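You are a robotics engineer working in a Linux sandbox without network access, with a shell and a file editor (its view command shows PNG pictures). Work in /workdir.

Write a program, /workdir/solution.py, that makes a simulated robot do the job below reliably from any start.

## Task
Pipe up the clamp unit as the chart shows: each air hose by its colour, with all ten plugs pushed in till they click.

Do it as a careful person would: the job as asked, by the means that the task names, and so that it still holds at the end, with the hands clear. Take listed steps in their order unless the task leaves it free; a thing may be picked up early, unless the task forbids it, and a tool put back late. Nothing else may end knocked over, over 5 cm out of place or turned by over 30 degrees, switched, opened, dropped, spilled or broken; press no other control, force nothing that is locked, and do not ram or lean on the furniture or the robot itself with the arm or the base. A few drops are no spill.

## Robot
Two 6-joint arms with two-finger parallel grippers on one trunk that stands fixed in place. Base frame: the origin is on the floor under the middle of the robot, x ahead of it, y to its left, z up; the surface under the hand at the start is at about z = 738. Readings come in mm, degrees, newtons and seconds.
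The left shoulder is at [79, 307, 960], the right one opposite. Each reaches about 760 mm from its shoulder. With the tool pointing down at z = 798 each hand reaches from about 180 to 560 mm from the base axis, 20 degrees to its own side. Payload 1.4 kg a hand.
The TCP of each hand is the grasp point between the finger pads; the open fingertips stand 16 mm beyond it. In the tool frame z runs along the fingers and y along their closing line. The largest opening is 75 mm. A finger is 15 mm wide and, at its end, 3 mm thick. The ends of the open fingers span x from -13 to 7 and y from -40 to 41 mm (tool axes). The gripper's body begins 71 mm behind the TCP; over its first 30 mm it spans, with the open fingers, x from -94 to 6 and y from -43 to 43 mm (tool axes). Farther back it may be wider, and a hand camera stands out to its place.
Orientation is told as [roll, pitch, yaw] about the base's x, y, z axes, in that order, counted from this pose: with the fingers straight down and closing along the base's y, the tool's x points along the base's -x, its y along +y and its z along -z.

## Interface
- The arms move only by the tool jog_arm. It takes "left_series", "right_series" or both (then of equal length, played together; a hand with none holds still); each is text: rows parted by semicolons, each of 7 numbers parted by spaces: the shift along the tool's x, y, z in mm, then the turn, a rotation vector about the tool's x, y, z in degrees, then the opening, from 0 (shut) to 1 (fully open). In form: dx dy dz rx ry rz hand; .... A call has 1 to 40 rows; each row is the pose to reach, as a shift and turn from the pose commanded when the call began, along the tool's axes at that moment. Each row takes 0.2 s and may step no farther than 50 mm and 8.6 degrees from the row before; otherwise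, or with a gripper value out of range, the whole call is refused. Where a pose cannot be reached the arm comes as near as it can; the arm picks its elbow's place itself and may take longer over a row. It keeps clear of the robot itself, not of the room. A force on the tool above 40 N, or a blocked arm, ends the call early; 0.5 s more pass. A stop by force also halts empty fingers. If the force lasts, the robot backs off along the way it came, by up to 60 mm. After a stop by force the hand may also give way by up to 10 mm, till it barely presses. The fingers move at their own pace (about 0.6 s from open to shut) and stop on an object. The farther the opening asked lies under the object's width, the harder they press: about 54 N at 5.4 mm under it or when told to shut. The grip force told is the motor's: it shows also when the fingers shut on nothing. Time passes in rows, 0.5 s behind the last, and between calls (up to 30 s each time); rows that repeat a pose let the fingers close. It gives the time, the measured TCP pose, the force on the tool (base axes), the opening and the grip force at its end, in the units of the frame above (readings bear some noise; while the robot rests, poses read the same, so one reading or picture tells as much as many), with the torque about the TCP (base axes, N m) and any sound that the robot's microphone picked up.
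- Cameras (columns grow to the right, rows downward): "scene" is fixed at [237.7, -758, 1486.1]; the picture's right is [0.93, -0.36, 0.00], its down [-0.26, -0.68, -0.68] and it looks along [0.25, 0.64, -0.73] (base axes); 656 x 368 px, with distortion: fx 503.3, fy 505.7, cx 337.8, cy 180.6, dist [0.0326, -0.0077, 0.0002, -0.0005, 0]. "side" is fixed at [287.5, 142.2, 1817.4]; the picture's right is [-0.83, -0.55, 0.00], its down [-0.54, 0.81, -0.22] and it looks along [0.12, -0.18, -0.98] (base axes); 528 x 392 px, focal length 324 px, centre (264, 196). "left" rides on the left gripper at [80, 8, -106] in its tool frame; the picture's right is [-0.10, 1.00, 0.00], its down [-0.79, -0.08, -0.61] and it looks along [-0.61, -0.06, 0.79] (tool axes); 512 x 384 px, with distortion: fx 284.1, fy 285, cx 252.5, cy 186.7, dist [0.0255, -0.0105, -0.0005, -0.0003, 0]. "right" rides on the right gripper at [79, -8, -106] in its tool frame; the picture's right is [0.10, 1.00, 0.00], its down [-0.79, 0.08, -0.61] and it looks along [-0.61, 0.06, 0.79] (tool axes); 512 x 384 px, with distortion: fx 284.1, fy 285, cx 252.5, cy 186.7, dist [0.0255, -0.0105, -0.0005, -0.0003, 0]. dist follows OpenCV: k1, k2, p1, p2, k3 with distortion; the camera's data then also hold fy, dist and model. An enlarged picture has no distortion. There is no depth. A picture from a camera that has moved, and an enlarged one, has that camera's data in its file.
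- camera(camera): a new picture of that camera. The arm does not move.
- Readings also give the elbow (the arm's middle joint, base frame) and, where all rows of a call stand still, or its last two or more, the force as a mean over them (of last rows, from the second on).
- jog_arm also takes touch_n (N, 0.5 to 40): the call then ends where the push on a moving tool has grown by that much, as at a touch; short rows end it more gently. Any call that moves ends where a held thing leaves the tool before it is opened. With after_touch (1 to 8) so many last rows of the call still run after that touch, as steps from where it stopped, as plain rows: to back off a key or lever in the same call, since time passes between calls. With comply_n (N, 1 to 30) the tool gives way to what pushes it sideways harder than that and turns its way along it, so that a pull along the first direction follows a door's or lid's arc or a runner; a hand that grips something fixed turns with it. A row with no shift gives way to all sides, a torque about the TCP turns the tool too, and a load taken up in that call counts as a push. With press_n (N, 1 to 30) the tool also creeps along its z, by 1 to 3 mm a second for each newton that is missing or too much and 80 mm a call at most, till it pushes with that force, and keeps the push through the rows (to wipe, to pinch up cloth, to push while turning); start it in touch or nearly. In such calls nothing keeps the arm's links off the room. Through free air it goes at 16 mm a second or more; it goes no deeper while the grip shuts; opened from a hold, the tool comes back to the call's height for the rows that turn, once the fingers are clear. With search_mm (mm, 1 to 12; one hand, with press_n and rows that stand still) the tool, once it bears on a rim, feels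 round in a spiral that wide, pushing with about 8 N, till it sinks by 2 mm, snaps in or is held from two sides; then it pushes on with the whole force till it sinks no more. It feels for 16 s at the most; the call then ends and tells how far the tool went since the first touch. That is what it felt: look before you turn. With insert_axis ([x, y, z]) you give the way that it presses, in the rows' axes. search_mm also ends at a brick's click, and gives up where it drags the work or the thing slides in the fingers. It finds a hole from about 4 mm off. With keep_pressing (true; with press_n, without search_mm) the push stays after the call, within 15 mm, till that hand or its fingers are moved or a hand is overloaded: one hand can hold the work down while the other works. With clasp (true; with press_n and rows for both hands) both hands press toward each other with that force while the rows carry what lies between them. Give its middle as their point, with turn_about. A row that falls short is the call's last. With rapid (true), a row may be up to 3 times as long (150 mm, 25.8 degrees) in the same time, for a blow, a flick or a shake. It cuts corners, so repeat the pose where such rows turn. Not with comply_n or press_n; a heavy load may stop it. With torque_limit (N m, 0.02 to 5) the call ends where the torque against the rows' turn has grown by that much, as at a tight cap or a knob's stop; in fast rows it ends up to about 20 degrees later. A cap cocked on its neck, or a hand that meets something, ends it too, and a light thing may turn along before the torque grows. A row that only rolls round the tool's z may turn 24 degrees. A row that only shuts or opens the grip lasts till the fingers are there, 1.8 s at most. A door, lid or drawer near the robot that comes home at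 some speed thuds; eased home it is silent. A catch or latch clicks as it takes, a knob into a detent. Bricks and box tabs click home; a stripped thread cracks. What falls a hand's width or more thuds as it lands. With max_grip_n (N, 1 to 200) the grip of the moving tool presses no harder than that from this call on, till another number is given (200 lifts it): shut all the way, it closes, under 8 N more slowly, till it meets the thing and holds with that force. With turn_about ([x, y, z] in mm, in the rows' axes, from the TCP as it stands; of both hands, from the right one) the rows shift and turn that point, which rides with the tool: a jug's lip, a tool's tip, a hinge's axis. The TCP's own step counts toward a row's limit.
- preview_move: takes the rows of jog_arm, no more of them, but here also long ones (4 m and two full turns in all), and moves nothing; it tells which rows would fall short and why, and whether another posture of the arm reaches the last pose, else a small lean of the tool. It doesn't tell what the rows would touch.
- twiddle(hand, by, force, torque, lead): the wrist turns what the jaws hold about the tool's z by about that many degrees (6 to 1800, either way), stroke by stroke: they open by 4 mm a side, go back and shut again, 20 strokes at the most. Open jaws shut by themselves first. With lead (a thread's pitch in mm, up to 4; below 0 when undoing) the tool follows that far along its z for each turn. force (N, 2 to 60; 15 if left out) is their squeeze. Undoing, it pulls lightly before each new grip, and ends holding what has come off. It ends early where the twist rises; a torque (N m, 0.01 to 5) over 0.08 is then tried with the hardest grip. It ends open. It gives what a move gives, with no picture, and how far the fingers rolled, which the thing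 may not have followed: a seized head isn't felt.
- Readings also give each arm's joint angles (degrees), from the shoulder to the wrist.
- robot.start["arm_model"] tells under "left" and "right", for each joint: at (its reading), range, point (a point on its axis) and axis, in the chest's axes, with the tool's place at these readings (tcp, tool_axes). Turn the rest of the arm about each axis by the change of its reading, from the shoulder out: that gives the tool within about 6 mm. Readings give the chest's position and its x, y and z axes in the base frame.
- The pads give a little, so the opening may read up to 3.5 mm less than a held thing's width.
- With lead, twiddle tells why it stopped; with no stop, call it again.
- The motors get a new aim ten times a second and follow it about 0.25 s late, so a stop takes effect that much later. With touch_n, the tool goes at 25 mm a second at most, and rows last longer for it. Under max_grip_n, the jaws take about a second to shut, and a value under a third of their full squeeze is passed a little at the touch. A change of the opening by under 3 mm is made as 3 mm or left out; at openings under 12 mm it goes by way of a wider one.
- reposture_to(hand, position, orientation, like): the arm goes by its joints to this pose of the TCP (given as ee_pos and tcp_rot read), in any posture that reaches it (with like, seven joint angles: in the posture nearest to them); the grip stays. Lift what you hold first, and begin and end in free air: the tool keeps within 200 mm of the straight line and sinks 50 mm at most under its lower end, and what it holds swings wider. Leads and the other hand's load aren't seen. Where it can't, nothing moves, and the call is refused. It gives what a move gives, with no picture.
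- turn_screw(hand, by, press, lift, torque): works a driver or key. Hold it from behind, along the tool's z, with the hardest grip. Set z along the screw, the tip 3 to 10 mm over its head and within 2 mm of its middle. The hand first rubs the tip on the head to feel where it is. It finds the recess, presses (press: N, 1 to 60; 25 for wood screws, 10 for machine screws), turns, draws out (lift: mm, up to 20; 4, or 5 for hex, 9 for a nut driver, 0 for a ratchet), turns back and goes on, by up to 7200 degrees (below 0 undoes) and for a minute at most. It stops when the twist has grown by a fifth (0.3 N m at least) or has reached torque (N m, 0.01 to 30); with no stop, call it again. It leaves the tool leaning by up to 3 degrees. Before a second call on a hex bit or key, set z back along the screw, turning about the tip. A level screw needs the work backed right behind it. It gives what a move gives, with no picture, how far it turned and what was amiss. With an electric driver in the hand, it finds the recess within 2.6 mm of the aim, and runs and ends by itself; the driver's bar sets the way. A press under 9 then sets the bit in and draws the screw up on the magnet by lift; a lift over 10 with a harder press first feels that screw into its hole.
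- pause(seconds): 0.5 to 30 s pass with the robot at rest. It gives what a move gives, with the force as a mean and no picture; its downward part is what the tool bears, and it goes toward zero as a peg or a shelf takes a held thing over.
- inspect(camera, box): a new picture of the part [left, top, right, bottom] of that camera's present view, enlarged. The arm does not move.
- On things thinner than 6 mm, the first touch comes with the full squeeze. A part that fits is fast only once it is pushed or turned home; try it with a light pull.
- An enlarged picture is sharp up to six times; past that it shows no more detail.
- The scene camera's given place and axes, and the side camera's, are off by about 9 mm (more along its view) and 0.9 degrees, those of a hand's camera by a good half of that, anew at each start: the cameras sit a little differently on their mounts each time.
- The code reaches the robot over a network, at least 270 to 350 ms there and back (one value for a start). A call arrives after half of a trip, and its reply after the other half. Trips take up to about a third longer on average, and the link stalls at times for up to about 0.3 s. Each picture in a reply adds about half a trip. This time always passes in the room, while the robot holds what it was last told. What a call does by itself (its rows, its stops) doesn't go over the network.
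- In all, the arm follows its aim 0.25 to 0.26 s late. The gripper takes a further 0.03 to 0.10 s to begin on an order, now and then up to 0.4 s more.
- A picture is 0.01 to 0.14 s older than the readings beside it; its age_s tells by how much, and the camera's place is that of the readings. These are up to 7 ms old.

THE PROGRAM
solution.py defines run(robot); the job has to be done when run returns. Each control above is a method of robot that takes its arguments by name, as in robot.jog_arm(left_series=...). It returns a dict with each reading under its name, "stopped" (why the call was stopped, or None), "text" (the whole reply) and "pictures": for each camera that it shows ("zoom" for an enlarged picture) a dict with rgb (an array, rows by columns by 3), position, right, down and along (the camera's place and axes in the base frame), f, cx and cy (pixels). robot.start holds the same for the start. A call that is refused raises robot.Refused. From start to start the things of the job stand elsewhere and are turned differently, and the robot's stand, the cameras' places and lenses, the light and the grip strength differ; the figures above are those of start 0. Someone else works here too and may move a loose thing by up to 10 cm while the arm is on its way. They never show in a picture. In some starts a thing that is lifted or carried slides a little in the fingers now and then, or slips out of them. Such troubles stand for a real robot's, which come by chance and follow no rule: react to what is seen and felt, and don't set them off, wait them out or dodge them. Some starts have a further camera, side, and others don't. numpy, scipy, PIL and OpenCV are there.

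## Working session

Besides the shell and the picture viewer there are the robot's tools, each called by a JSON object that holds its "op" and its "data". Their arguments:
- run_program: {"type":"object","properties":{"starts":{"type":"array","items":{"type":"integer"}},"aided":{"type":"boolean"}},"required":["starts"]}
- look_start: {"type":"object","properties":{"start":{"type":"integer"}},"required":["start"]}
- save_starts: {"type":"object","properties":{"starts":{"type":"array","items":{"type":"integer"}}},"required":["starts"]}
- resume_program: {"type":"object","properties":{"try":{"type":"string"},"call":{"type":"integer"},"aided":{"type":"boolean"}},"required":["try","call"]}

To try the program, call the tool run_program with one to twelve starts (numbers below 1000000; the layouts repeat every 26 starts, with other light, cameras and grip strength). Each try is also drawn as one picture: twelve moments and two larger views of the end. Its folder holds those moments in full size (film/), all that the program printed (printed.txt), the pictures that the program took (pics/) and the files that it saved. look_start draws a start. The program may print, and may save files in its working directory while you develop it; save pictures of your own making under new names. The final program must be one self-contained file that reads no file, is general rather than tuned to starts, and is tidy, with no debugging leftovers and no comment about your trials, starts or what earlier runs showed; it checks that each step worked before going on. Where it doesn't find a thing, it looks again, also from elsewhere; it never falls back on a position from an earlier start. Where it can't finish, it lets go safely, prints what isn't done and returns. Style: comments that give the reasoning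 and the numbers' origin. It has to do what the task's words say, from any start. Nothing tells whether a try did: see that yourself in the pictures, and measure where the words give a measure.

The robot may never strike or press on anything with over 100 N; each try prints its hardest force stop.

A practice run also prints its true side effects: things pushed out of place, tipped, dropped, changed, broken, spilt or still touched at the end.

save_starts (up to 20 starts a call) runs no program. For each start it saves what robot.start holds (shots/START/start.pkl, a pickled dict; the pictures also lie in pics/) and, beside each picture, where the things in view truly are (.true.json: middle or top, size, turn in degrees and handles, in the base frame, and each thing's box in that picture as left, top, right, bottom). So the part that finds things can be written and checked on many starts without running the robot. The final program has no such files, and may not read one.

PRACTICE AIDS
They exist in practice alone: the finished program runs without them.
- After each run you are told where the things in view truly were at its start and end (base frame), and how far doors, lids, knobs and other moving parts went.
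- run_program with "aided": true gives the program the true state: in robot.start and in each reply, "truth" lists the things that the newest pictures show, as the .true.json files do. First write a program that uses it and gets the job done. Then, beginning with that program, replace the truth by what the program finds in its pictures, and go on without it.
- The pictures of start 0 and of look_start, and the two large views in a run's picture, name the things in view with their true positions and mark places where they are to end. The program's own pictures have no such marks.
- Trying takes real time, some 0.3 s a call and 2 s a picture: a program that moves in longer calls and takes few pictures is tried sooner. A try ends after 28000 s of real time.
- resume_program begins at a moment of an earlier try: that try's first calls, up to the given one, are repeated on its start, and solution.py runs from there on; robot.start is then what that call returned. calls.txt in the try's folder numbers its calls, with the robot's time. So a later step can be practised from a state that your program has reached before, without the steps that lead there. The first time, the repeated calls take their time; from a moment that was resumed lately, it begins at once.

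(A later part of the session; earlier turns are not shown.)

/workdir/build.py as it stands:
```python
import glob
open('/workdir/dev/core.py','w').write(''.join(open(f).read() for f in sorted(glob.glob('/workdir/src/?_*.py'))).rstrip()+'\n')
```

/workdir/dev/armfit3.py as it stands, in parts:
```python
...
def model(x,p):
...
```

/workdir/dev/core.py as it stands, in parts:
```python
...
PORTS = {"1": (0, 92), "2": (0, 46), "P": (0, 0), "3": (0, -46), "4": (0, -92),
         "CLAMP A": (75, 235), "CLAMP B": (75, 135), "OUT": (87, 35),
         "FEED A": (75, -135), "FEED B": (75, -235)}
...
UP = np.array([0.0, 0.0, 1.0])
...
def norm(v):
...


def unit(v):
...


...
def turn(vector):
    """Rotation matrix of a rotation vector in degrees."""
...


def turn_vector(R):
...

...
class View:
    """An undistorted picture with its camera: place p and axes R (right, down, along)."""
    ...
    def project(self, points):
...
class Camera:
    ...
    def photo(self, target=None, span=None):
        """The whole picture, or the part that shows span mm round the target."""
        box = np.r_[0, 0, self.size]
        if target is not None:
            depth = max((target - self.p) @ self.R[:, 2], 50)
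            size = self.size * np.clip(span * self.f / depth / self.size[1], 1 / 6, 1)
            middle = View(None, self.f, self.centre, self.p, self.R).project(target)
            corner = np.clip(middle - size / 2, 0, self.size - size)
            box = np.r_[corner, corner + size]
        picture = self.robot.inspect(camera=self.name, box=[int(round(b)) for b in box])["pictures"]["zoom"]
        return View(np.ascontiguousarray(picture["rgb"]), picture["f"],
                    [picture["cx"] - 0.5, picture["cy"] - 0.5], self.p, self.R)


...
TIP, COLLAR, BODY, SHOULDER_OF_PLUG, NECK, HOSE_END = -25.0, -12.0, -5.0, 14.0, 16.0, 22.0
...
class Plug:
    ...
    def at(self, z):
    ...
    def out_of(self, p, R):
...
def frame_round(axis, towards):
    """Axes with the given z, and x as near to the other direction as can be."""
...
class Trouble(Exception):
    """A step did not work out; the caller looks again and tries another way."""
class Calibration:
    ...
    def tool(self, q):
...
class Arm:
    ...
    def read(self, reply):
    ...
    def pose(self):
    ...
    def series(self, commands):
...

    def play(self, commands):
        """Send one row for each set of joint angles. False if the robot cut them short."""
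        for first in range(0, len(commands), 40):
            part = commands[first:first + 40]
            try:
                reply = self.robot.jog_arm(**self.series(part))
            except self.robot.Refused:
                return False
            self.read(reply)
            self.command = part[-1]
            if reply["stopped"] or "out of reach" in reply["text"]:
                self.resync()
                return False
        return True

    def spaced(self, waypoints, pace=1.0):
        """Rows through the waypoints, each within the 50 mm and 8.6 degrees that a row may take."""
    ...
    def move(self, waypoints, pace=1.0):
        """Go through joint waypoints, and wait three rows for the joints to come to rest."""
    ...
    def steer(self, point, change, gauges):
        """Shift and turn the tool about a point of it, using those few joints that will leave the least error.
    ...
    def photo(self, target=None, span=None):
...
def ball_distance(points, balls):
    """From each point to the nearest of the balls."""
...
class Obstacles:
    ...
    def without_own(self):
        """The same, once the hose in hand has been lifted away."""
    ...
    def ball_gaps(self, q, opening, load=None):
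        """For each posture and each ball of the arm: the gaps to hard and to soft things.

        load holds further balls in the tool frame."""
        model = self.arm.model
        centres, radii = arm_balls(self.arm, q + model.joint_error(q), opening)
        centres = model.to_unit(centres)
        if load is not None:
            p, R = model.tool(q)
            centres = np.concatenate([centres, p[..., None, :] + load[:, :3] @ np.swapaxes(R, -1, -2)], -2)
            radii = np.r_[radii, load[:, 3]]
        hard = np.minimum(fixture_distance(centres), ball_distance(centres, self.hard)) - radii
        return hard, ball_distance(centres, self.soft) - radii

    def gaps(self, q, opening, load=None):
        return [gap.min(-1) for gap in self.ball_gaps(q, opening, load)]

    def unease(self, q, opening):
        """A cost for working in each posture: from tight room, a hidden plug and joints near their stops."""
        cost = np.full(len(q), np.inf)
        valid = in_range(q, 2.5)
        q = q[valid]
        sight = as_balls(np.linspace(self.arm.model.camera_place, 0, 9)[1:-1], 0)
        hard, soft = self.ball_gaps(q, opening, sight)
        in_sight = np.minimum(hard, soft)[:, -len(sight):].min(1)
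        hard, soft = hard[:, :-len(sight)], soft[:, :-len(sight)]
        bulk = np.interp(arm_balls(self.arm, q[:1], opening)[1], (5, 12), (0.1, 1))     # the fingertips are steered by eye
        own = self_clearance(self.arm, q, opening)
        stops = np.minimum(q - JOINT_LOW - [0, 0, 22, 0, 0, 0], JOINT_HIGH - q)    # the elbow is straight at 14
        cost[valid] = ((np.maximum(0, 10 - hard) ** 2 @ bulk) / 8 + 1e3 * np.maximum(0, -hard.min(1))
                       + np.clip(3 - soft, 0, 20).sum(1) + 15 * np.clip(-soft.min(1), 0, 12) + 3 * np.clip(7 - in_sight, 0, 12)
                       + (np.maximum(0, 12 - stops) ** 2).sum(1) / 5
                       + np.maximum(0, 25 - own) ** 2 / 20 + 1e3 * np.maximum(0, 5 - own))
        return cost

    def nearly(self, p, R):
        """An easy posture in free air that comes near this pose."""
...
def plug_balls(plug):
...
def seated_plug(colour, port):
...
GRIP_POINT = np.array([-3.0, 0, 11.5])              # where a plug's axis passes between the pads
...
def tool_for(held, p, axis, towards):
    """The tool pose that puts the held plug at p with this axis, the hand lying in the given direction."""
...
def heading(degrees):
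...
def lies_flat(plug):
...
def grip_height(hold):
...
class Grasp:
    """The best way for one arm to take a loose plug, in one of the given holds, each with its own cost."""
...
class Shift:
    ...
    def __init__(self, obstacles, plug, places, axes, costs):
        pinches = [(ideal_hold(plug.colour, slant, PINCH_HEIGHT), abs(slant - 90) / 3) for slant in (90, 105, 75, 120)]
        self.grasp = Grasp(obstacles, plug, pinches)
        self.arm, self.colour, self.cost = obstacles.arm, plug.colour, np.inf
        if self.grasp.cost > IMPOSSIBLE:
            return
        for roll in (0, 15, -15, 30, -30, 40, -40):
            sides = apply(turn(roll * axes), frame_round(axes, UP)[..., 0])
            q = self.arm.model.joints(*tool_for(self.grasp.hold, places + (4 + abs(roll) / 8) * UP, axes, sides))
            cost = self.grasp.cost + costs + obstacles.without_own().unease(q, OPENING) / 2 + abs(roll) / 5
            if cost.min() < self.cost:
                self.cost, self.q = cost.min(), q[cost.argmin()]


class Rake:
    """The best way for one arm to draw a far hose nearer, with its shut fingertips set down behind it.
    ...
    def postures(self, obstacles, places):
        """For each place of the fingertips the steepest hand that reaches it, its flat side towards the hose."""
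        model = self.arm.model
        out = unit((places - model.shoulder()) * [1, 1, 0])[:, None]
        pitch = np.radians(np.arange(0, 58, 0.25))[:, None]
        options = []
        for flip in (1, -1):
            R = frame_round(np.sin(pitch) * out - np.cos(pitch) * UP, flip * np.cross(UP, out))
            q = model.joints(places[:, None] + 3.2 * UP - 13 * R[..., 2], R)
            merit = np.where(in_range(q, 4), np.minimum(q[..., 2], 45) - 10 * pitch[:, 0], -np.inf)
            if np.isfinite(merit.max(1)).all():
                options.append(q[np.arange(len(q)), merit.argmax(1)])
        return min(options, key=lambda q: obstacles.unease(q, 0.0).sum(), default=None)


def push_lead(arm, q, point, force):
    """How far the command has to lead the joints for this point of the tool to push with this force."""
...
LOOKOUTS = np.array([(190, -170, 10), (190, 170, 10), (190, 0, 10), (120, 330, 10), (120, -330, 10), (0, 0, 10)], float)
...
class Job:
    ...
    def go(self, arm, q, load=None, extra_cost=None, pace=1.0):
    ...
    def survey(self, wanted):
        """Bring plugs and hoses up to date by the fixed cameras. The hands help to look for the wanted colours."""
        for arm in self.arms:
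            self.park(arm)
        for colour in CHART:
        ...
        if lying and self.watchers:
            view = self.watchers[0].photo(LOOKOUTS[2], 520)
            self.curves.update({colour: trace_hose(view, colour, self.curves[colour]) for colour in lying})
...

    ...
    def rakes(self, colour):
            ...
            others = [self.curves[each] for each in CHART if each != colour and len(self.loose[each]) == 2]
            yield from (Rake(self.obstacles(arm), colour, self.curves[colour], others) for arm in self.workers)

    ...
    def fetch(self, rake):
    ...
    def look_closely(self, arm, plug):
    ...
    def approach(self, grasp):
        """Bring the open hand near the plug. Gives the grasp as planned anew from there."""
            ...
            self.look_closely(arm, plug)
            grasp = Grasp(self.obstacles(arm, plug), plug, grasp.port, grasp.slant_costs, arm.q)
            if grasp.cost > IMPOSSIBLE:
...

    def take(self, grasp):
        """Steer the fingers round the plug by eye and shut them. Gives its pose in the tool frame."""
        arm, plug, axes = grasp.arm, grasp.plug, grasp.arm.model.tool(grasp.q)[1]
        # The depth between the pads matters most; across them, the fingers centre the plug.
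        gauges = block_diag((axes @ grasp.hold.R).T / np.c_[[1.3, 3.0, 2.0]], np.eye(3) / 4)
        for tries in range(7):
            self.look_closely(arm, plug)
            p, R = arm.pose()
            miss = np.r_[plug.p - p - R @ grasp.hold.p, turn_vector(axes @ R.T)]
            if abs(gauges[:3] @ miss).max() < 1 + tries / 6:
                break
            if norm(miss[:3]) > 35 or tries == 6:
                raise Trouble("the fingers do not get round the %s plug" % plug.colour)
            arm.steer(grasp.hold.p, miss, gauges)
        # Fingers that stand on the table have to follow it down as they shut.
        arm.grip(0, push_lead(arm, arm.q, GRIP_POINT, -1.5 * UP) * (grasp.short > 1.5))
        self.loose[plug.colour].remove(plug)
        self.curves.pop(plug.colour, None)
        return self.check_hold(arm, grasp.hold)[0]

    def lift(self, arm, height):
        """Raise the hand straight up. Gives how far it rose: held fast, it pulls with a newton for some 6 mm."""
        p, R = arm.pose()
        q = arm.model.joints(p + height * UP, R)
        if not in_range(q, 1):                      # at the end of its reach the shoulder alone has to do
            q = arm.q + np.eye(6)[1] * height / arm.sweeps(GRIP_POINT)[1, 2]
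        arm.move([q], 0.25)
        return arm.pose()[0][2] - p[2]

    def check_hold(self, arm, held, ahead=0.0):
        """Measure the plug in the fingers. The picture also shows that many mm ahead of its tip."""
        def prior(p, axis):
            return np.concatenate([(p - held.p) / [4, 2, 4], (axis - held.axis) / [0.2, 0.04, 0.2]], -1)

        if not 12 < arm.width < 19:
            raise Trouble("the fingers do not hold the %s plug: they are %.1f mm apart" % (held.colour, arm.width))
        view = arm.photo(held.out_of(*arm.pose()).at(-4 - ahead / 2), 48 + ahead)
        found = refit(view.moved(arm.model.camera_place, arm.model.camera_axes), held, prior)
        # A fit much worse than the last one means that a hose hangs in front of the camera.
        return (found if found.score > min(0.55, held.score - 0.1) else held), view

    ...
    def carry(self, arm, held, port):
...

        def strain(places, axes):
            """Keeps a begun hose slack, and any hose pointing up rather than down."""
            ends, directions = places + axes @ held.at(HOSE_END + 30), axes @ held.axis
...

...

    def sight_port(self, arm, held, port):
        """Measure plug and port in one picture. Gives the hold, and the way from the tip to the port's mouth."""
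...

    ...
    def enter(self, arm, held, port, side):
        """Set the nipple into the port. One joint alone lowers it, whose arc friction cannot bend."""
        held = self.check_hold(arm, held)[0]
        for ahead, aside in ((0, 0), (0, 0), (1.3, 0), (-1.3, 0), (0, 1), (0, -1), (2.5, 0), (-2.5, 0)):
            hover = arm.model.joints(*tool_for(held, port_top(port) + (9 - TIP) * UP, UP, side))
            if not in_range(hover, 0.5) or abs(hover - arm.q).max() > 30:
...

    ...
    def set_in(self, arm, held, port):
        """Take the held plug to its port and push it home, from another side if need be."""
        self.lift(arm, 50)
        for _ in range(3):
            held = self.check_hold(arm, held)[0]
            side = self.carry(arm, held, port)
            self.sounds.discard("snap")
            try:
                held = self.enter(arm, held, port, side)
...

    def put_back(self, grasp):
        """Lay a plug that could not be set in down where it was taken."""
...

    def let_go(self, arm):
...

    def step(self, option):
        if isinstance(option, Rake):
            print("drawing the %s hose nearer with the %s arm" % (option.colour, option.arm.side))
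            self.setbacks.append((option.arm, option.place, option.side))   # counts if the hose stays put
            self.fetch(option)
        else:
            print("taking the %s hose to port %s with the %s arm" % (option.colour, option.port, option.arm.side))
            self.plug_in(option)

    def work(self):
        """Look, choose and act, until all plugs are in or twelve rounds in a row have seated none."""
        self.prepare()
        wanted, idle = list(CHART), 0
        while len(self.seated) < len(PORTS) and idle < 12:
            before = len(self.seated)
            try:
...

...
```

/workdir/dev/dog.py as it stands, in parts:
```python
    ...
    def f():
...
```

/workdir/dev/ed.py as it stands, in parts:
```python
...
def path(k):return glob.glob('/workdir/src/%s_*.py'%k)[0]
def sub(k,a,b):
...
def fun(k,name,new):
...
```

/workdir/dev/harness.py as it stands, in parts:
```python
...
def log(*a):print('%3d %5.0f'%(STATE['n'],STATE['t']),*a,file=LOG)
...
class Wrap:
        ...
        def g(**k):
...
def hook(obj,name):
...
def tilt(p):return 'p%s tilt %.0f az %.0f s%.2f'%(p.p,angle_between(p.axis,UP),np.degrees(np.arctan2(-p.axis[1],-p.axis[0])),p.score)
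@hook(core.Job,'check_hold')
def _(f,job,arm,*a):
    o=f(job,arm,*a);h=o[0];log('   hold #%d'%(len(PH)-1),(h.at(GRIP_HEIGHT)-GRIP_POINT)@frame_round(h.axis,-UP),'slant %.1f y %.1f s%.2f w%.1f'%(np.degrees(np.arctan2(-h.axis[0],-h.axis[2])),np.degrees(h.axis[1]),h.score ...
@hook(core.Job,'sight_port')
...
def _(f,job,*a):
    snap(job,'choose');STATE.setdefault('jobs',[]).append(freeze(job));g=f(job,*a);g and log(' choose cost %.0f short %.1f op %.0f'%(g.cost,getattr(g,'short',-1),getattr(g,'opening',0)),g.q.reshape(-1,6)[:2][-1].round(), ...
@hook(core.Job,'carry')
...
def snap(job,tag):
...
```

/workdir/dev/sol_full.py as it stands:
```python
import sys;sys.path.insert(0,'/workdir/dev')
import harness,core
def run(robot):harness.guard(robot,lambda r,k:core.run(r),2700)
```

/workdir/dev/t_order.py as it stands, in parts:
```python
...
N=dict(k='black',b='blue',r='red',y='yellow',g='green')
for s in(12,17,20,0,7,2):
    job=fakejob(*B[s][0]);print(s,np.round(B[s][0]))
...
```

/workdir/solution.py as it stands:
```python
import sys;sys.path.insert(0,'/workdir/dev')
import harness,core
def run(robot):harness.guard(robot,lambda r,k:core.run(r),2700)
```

View /workdir/v/a.png

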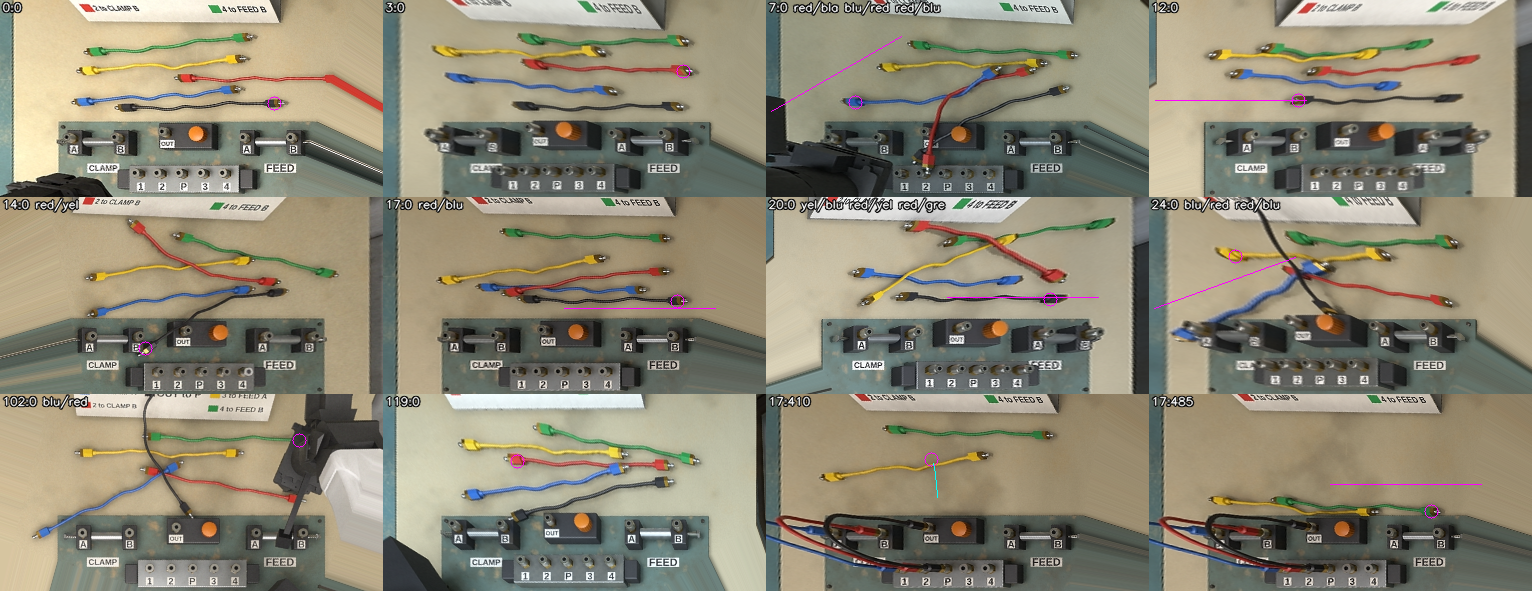

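```bash
cd /workdir/dev; python3 - <<'E'
from ed import *
sub('c','''        """The whole picture, or the part that shows span mm round the target."""
        box = np.r_[0, 0, self.size]
        if target is not None:
            depth = max((target - self.p) @ self.R[:, 2], 50)
            size = self.size * np.clip(span * self.f / depth / self.size[1], 1 / 6, 1)
            middle = View(None, self.f, self.centre, self.p, self.R).project(target)
            corner = np.clip(middle - size / 2, 0, self.size - size)
''','''        """The whole picture, or the part that shows span mm round the target, which may be many points."""
        box = np.r_[0, 0, self.size]
        if target is not None:
            depth = max(np.mean((target - self.p) @ self.R[:, 2]), 50)
            pixels = View(None, self.f, self.centre, self.p, self.R).project(np.atleast_2d(target))
            size = self.size * np.clip(max((np.ptp(pixels, 0) + span * self.f / depth) / self.size), 1 / 6, 1)
            corner = np.clip((pixels.min(0) + pixels.max(0) - size) / 2, 0, self.size - size)
''')
sub('h',"self.watchers[0].photo(LOOKOUTS[2], 520)","self.watchers[0].photo(np.vstack([self.curves[colour] for colour in lying]), 100)")
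sub('e',"def play(self, commands):","def play(self, commands, **options):")
sub('e',"self.robot.jog_arm(**self.series(part))","self.robot.jog_arm(**self.series(part), **options)")
fun('e','grip','''
    def grip(self, opening, lead=0.0, **options):
        self.opening = opening
        return self.play(self.spaced(5 * [self.q + lead + self.lead(np.clip(4 * lead, -1, 1))]), **options)
''')
sub('h',"Grasp(self.obstacles(arm, plug), plug, grasp.port, grasp.slant_costs, arm.q)","Grasp(self.obstacles(arm, plug), plug, grasp.holds, grasp.port, arm.q)")
fun('h','take','''
    def take(self, grasp):
        """Steer the fingers round the plug, or round the hose behind it, by eye, and shut them."""
        arm, plug, axes = grasp.arm, grasp.plug, grasp.arm.model.tool(grasp.q)[1]
        pinch = grip_height(grasp.hold) > NECK
        # The depth between the pads matters most; across them, the fingers centre the plug.
        gauges = block_diag((axes @ grasp.hold.R).T / np.c_[[1.2, 2.5, 2.0 + 2 * pinch]], np.eye(3) / 3)
        for tries in range(7):
            self.look_closely(arm, plug)
            p, R = arm.pose()
            if lies_flat(plug):
                plug.R = frame_round(plug.axis * [1, 1, 0], plug.R[:, 0])
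            miss = np.r_[plug.at(grip_height(grasp.hold)) - p - R @ grasp.spot, turn_vector(axes @ R.T)]
            if abs(gauges[:3] @ miss).max() < 1 + (tries / 4) ** 2:
                break
            if norm(miss[:3]) > 35 or tries == 6:
                raise Trouble("the fingers do not get round the %s plug" % plug.colour)
            arm.steer(grasp.spot, miss, gauges)
        # Fingers that stand on the table have to follow it down as they shut. A hose is not to be crushed.
        lead = push_lead(arm, arm.q, GRIP_POINT, -1.5 * UP) * (grasp.grounded or pinch and lies_flat(plug))
        arm.grip(0, lead, max_grip_n=20 if pinch else 200)
        self.loose[plug.colour].remove(plug)
        self.curves.pop(plug.colour, None)

    def peeling(self, arm, q, hold):
        """Postures on the arc that peels a lying hose off the table, from q on up until it hangs free."""
        obstacles = self.obstacles(arm)
        p, R = arm.model.tool(q)
        along = unit(R @ hold.axis * [1, 1, 0])
        return [obstacles.nearly(p + ahead * along + height * UP, R) for ahead, height in ((5, 80), (45, 190), (110, 300))]

    def lay_down(self, arm, q, hold):
        """Bring the held end of a hose down to this posture, so that the hose comes to lie straight."""
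        if self.anchor(hold.colour):
            p, R = arm.model.tool(q)
            way = [self.obstacles(arm).nearly(p + 50 * UP, R)]
        else:
            way = self.peeling(arm, q, hold)[::-1]
        self.go(arm, way[0], plug_balls(hold), functools.partial(self.strain, hold), 0.4)
        arm.move([*way[1:], q], 0.3)

    def raise_hose(self, arm, hold):
        """Lift what has been taken. A loose hose is lifted clear of all others."""
        self.lift(arm, 50)
        if not self.anchor(hold.colour):
            self.loose[hold.colour] = []
            if not arm.move(self.peeling(arm, arm.q, hold)[1:], 0.4):
                raise Trouble("the %s arm was stopped while it lifted the %s hose" % (arm.side, hold.colour))

    def strain(self, hold, places, axes):
        """A cost for tool poses on the way, which keeps a begun hose slack and a hanging one clear of the unit."""
        ends, directions = places + axes @ hold.at(HOSE_END + 30), axes @ hold.axis
        cost, anchor = 30 * np.minimum(0, directions[..., 2]) ** 2, self.anchor(hold.colour)
        if anchor:
            return cost + np.maximum(0, norm(ends - seated_plug(hold.colour, anchor).at(HOSE_END + 30)) - 180) ** 2 / 50
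        hanging = ends + 90 * unit(directions * [1, 1, 0])
        return cost + (np.maximum(0, 120 - hanging[..., 0]) ** 2 + np.maximum(0, 260 - hanging[..., 2]) ** 2) / 500
''')
sub('h','''        self.lift(arm, 50)
        if not self.anchor(hold.colour):
            self.loose[hold.colour] = []
            if not arm.move(self.peeling(arm, arm.q, hold)[1:], 0.4):
                raise Trouble("the %s arm was stopped while it lifted the %s hose" % (arm.side, hold.colour))
''','''        self.loose[hold.colour] = []
        if self.anchor(hold.colour):
            self.lift(arm, 50)
        elif not arm.move(self.peeling(arm, arm.q, hold), 0.35):
            raise Trouble("the %s arm was stopped while it lifted the %s hose" % (arm.side, hold.colour))
''')
s=open(path('h')).read();a=s.index('''
        def strain(places, axes):''');b=s.index('''    def sight_port''')
s=s[:a]+'''        strain = functools.partial(self.strain, held)
        if far_end in self.seated:
            self.go(arm, over, plug_balls(held), strain, 0.4)
            return side
        # The hose hangs the way its plug leans, which sets the free end down behind its own port.
        outward = heading(np.interp(PORTS[far_end][1], (-235, -135, 135, 235), (-40, -35, 35, 40)))
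        leaning = turn(35 * np.cross(UP, outward))
        high, low = (obstacles.nearly(*tool_for(held, goal + height * UP + 40 * outward, leaning @ UP, leaning @ side))
                     for height in (230, 130))
        self.go(arm, high, plug_balls(held), strain, 0.45)
        self.go(arm, low, plug_balls(held), pace=0.3)
        self.go(arm, over, plug_balls(held), pace=0.4)
        return side

'''+s[b:];open(path('h'),'w').write(s)
sub('h','''        self.lift(arm, 50)
        for _ in range(3):''','''        held = self.check_hold(arm, held)[0]
        self.raise_hose(arm, held)
        for _ in range(3):''')
fun('h','put_back','''
    def relay(self, arm, hold, q):
        """Lift a pinched hose and lay it down afresh."""
        self.raise_hose(arm, hold)
        if arm.width < 1.5:
            raise Trouble("the fingers have lost the %s hose" % hold.colour)
        self.lay_down(arm, q, hold)
''')
fun('h','plug_in','''
    def handle(self, grasp, then):
        """Take a hose and do something with it. If that fails, lay it down where it was."""
        arm = grasp.arm
        attempt = arm, grasp.place, grasp.side
        try:
            grasp = self.approach(grasp)
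            self.take(grasp)
            then(arm, grasp.hold)
        except Trouble:
            self.setbacks.append(attempt)
            if arm.opening == 0 and arm.width > 1.5 and norm(arm.pose()[0] - grasp.place) > 60:
                self.lay_down(arm, grasp.q + 0.1 * (grasp.above - grasp.q), grasp.hold)
            raise
        finally:
            self.let_go(arm)
''')
fun('h','step','''
    def step(self, option):
        if isinstance(option, Grasp):
            print("taking the %s hose to port %s with the %s arm" % (option.colour, option.port, option.arm.side))
            self.handle(option, functools.partial(self.set_in, port=option.port))
            self.shifted = []
        elif isinstance(option, Shift):
            print("shifting the %s hose with the %s arm" % (option.colour, option.arm.side))
            self.shifted.append(option.colour)
            self.handle(option.grasp, functools.partial(self.relay, q=option.q))
        else:
            print("drawing the %s hose nearer with the %s arm" % (option.colour, option.arm.side))
            self.setbacks.append((option.arm, option.place, option.side))   # counts if the hose stays put
            self.fetch(option)
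''')
sub('g','''            return
        for roll in (0, 15''','''            return
        self.grasp.holds = [(self.grasp.hold, 0)]
        for roll in (0, 15''')
sub('h',"idle < 12:","idle < 16:")
sub('h',"or twelve rounds","or sixteen rounds")
sub('h',"Rake(self.obstacles(arm), colour,","Rake(self.obstacles(arm, self.loose[colour][0]).without_own(), colour,")
sub('g',"        for flip in (1, -1):\n            R = frame_round(np.sin(pitch)","        for flip in (1, -1):\n            R = frame_round(np.sin(pitch)")
E
cd ..; python3 build.py; cd dev; python3 t_plan.py 030 17:410 20:105 12:330; sed -i "s/for s in(12,17,20,0,7,2)/for s in(17,0,7,2)/" t_order.py; python3 t_order.py
```

```text
17:410 {'yel': 0, 'gre': 304} 0.2+1.7s Rake yellow right 415/415 [16. 77. 45.  5. 87. 90.]
20:105 {'bla': 0, 'red': 17, 'blu': 98, 'yel': 0, 'gre': 60} 4.2+2.7s Shift black right 47/5 [ 17.  75.  35.  59.  92. -72.]
12:330 {'bla': 0, 'red': 146, 'blu': 230, 'gre': 0} 1.7+3.2s Shift black left 43/9 [ 19.  68.  49.  48.  92. -83.]
17 [490. -59. 744.  -9.]
    bla 0/0 15/3 | red 0/0 0/39 | blu 1/0 0/- | yel 0/0 61/0 | gre 3/0 -/0
    bla 0/0 15/3 | blu 0/0 0/- | red 9/0 321/302 | gre 3/0 -/0 | yel 1/0 377/304
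    red 0/0 0/30 | blu 1/0 0/- | yel 0/0 61/0 | gre 3/0 -/0 | bla 1/0 300/70
0 [ 406. -140.  738.   -3.]
    bla 0/0 1/2 | red 0/0 0/26 | blu 4/0 0/21 | yel 7/0 -/0 | gre 308/0 -/0
    bla 0/0 1/2 | blu 0/0 0/6 | red 2/8 295/162 | gre 18/0 -/0 | yel 7/127 -/230
    red 0/0 0/18 | blu 4/0 0/21 | yel 5/0 -/0 | gre 308/0 -/0 | bla 0/38 146/32
7 [274. -86. 738.   4.]
    bla 0/0 0/13 | red 0/272 0/89 | blu 204/389 0/29 | yel 301/0 84/0 | gre 363/34 278/0
    bla 0/0 0/13 | blu 0/284 0/5 | red 200/272 94/133 | gre 0/0 35/0 | yel 301/290 138/321
    red 0/0 0/17 | blu 204/317 0/29 | yel 0/0 34/0 | gre 319/34 276/0 | bla 181/340 0/13
2 [225.  20. 738.  -4.]
    bla 0/0 0/0 | red 0/378 0/53 | blu 182/390 0/119 | yel 357/0 67/0 | gre 363/317 112/0
    bla 0/0 0/0 | blu 0/193 0/28 | red 311/378 303/53 | gre 0/0 11/0 | yel 357/204 67/222
    red 0/0 0/24 | blu 182/353 0/119 | yel 0/0 20/0 | gre 363/317 112/0 | bla 377/201 0/0
```

```bash
cd /workdir/dev; python3 - <<'E'
from ed import *
sub('g',"places[:, None] + 3.2 * UP","places[:, None] + 4.4 * UP")
sub('f',"""        return hard, ball_distance(centres, self.soft) - radii
""","""        return hard, ball_distance(centres, self.soft) - radii, centres[..., 2] - radii
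""")
sub('f',"the gaps to hard and to soft things.","the gaps to hard things, to soft things and to the table.")
sub('f',"for gap in self.ball_gaps(q, opening, load)]","for gap in self.ball_gaps(q, opening, load)[:2]]")
sub('f',"hard, soft = self.ball_gaps(q, opening, sight)","hard, soft, height = self.ball_gaps(q, opening, sight)")
sub('f',"hard, soft = hard[:, :-len(sight)], soft[:, :-len(sight)]","hard, soft, height = (each[:, :-len(sight)] for each in (hard, soft, height))\n        firmness = np.interp(height, (20, 80), (15, 3))                     # only a hose in the air can give way")
sub('f',"15 * np.clip(-soft.min(1), 0, 12) + 3 * np.clip(7 - in_sight, 0, 12)","(firmness * np.clip(-soft, 0, 30)).max(1)\n                       + 3 * np.clip(7 - in_sight, 0, 12)")
s=open('harness.py').read()
s=s.replace("g=f(job,*a);g and log(' choose cost %.0f short %.1f op %.0f'%(g.cost,getattr(g,'short',-1),getattr(g,'opening',0)),g.q.reshape(-1,6)[:2][-1].round(),g.place.round());return g",
"o=f(job,*a);g=getattr(o,'grasp',o)\n    g and log(' choose cost %.0f/%.0f op %.0f'%(o.cost,g.cost,getattr(g,'opening',0)),getattr(g,'spot',''),g.q.reshape(-1,6)[:2][-1].round(),g.place.round(),'' if g is o else tilt(g.hold.out_of(*g.arm.model.tool(o.q))),{k:v for k,v in job.burdens.items() if v});return o\n@hook(core.Job,'raise_hose')\ndef _(f,job,*a):\n    f(job,*a);snap(job,'raised')")
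s=s.replace("def _(f,job,arm,*a):\n    o=f(job,arm,*a);h=o[0]","def _(f,job,arm,*a):\n    o=f(job,arm,*a);h=o[0]")
open('harness.py','w').write(s)
E
cd ..; python3 build.py; sed 's/2700/700/' dev/sol_full.py > solution.py; python3 -m pyflakes dev/core.py
```

```text
python3.13: No module named pyflakes
```

{"op": "run_program", "data": {"starts": [17,24,2]}}

```text
start 17: the program ran to its end; ended at 486 s after 268 calls; force stops 0; side effects: ah red hose b is still touched; picture: runs/031_start17/film.png
truly, at the start (base frame, mm): black air hose middle [638.0, -160.0, 749.0]; black hose plug middle [664.0, 4.0, 752.0], turned -18.0 degrees; black hose plug middle [610.0, -324.0, 752.0], turned -23.0 degrees; blue air hose middle [676.0, -74.0, 749.0]; blue hose plug middle [704.0, 90.0, 752.0], turned 39.0 degrees; blue hose plug middle [648.0, -237.0, 752.0], turned 6.0 degrees; red air hose middle [689.0, -129.0, 750.0]; red hose plug middle [684.0, 37.0, 752.0], turned -86.0 degrees; red hose plug middle [680.0, -294.0, 752.0], turned 6.0 degrees; yellow air hose middle [731.0, 5.0, 749.0]; yellow hose plug middle [732.0, 171.0, 752.0], turned -4.0 degrees; yellow hose plug middle [729.0, -161.0, 752.0], turned -6.0 degrees; green air hose middle [783.0, -144.0, 749.0]; green hose plug middle [815.0, 19.0, 752.0], turned -20.0 degrees; green hose plug middle [752.0, -307.0, 752.0], turned -24.0 degrees
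truly, at the end (base frame, mm): black air hose middle [540.0, -65.0, 880.0]; black hose plug middle [581.0, -49.0, 789.0], turned -150.0 degrees; black hose plug middle [490.0, -71.0, 789.0], turned 148.0 degrees; blue air hose middle [678.0, -74.0, 749.0]; blue hose plug middle [704.0, 90.0, 752.0], turned -7.0 degrees; blue hose plug middle [648.0, -237.0, 752.0], turned -9.0 degrees; red air hose middle [590.0, -2.0, 863.0]; red hose plug middle [685.0, 16.0, 764.0], turned -128.0 degrees; red hose plug middle [499.0, -25.0, 808.0], turned 157.0 degrees; yellow air hose middle [731.0, 5.0, 749.0]; yellow hose plug middle [732.0, 171.0, 752.0], turned -4.0 degrees; yellow hose plug middle [729.0, -161.0, 752.0], turned -6.0 degrees; green air hose middle [783.0, -144.0, 749.0]; green hose plug middle [815.0, 19.0, 752.0], turned -20.0 degrees; green hose plug middle [752.0, -307.0, 752.0], turned -24.0 degrees
^^^^^^^^^^^^^^^^^^^^^^^^^^^^^^^^^^^^^
KeyboardInterrupt: time is up
seated 2 sim 486 cpu 56 real 701 pics 155

start 24: the program ran to its end; ended at 462 s after 275 calls; force stops 0; side effects: none; picture: runs/031_start24/film.png
truly, at the start (base frame, mm): black air hose middle [671.0, 59.0, 771.0]; black hose plug middle [789.0, 32.0, 846.0], turned 1.0 degrees; black hose plug middle [531.0, -7.0, 747.0], turned -98.0 degrees; blue air hose middle [559.0, 165.0, 744.0]; blue hose plug middle [490.0, 317.0, 743.0], turned -64.0 degrees; blue hose plug middle [632.0, 16.0, 745.0], turned -66.0 degrees; red air hose middle [587.0, -86.0, 739.0]; red hose plug middle [623.0, 76.0, 743.0], turned 77.0 degrees; red hose plug middle [551.0, -248.0, 742.0], turned -2.0 degrees; yellow air hose middle [662.0, 52.0, 739.0]; yellow hose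 plug middle [666.0, 218.0, 742.0], turned -7.0 degrees; yellow hose plug middle [657.0, -114.0, 742.0], turned -9.0 degrees; green air hose middle [689.0, -97.0, 739.0]; green hose plug middle [697.0, 69.0, 742.0], turned -12.0 degrees; green hose plug middle [681.0, -263.0, 742.0], turned -16.0 degrees
truly, at the end (base frame, mm): black air hose middle [492.0, 7.0, 844.0]; black hose plug middle [597.0, 24.0, 753.0], turned 50.0 degrees; black hose plug middle [404.0, -13.0, 780.0], turned -26.0 degrees; blue air hose middle [557.0, 163.0, 744.0]; blue hose plug middle [492.0, 316.0, 743.0], turned -69.0 degrees; blue hose plug middle [634.0, 16.0, 745.0], turned -62.0 degrees; red air hose middle [587.0, -86.0, 739.0]; red hose plug middle [625.0, 76.0, 743.0], turned 75.0 degrees; red hose plug middle [551.0, -248.0, 742.0], turned -12.0 degrees; yellow air hose middle [428.0, -157.0, 823.0]; yellow hose plug middle [402.0, -58.0, 780.0], turned -129.0 degrees; yellow hose plug middle [512.0, -259.0, 749.0], turned -35.0 degrees; green air hose middle [689.0, -97.0, 739.0]; green hose plug middle [697.0, 69.0, 742.0], turned -12.0 degrees; green hose plug middle [681.0, -263.0, 742.0], turned -16.0 degrees; bronze element middle [505.0, 500.0, 756.0], turned -91.0 degrees
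^^^^^^^^^^^^^^^^^^^^^^^^^^^^^^^^^^^^^
KeyboardInterrupt: time is up
seated 2 sim 429 cpu 72 real 701 pics 188

start 2: the program ran to its end; ended at 411 s after 216 calls; force stops 0; side effects: ah green hose a is still touched; ah green hose is still touched; picture: runs/031_start2/film.png
truly, at the start (base frame, mm): black air hose middle [375.0, -55.0, 743.0]; black hose plug middle [387.0, 111.0, 746.0], turned -14.0 degrees; black hose plug middle [363.0, -221.0, 746.0], turned -17.0 degrees; blue air hose middle [457.0, 110.0, 743.0]; blue hose plug middle [489.0, 273.0, 746.0], turned -13.0 degrees; blue hose plug middle [414.0, -50.0, 746.0], turned -16.0 degrees; red air hose middle [441.0, 14.0, 746.0]; red hose plug middle [409.0, 176.0, 746.0], turned -73.0 degrees; red hose plug middle [445.0, -151.0, 746.0], turned -8.0 degrees; yellow air hose middle [491.0, 34.0, 743.0]; yellow hose plug middle [497.0, 200.0, 746.0], turned -8.0 degrees; yellow hose plug middle [484.0, -132.0, 746.0], turned -11.0 degrees; green air hose middle [538.0, -72.0, 743.0]; green hose plug middle [528.0, 93.0, 746.0], turned -6.0 degrees; green hose plug middle [549.0, -238.0, 746.0], turned -10.0 degrees; hose chart middle [681.0, 16.0, 871.0], turned -92.0 degrees
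truly, at the end (base frame, mm): black air hose middle [375.0, -55.0, 743.0]; black hose plug middle [388.0, 111.0, 746.0], turned -5.0 degrees; black hose plug middle [363.0, -220.0, 746.0], turned -4.0 degrees; blue air hose middle [457.0, 110.0, 743.0]; blue hose plug middle [489.0, 273.0, 746.0], turned -13.0 degrees; blue hose plug middle [414.0, -50.0, 746.0], turned -16.0 degrees; red air hose middle [441.0, 14.0, 746.0]; red hose plug middle [409.0, 176.0, 746.0], turned -73.0 degrees; red hose plug middle [445.0, -151.0, 746.0], turned -3.0 degrees; yellow air hose middle [491.0, 34.0, 743.0]; yellow hose plug middle [497.0, 200.0, 746.0], turned -2.0 degrees; yellow hose plug middle [484.0, -132.0, 746.0], turned -2.0 degrees; green air hose middle [264.0, -156.0, 865.0]; green hose plug middle [290.0, -201.0, 784.0], turned -168.0 degrees; green hose plug middle [224.0, -68.0, 784.0], turned -52.0 degrees; hose chart middle [681.0, 16.0, 871.0], turned -92.0 degrees
^^^^^^^^^^^^^^^^^^^^^^^^^^^^^^^^^^^^^
KeyboardInterrupt: time is up
seated 1 sim 411 cpu 42 real 708 pics 124
```

```bash
cd /workdir/dev; ls; ls src; wc -l src/*; python3 sum.py '031_*' | head -120
```

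```text
V.pkl
__pycache__
armfit.py
armfit2.py
armfit3.py
ba0.py
ba1.pkl
ba1.py
ba2.pkl
ba2.py
boards.pkl
cal.pkl
carve.npy
core.py
core_old.py
dog.py
ed.py
film.py
films.py
fit2.log
fit2.pkl
grasps.py
harness.py
kin.py
pl_far.pkl
pl_near.pkl
px.pkl
rig.py
seq.py
show.py
sol_full.py
sum.py
t.py
t_balls.py
t_black.py
t_board.py
t_boards.py
t_cal.py
t_carve.py
t_carve2.py
t_corner.py
t_em.py
t_em2.py
t_fit2.py
t_fit3.py
t_g.py
t_land.py
t_order.py
t_plan.py
t_plug.py
t_port.py
t_px.py
t_room.py
t_self.py
t_self2.py
t_self3.py
t_shape.py
t_side.py
t_top.py
tops.py
util.py
031_start2 shifting green hose with right arm | 104 green>4:r OK | 164 green>FB:l something keeps from port FB something keeps from port FB TIME UP 

031_start17 shifting black hose with right arm | 100 black>P:r OK | 150 black>OUT:r OK shifting red hose with right arm | 244 red>2:r TIME UP 

031_start24 shifting yellow hose with left arm | 134 yellow>3:l OK | 201 black>P:l OK not done: black into OUT, red into CB, red into 2, blue into TIME UP 
ls: cannot access 'src': No such file or directory
wc: 'src/*': No such file or directory
```

```bash
cd /workdir/dev; cat src/h_job.py
```

```text
cat: src/h_job.py: No such file or directory
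```

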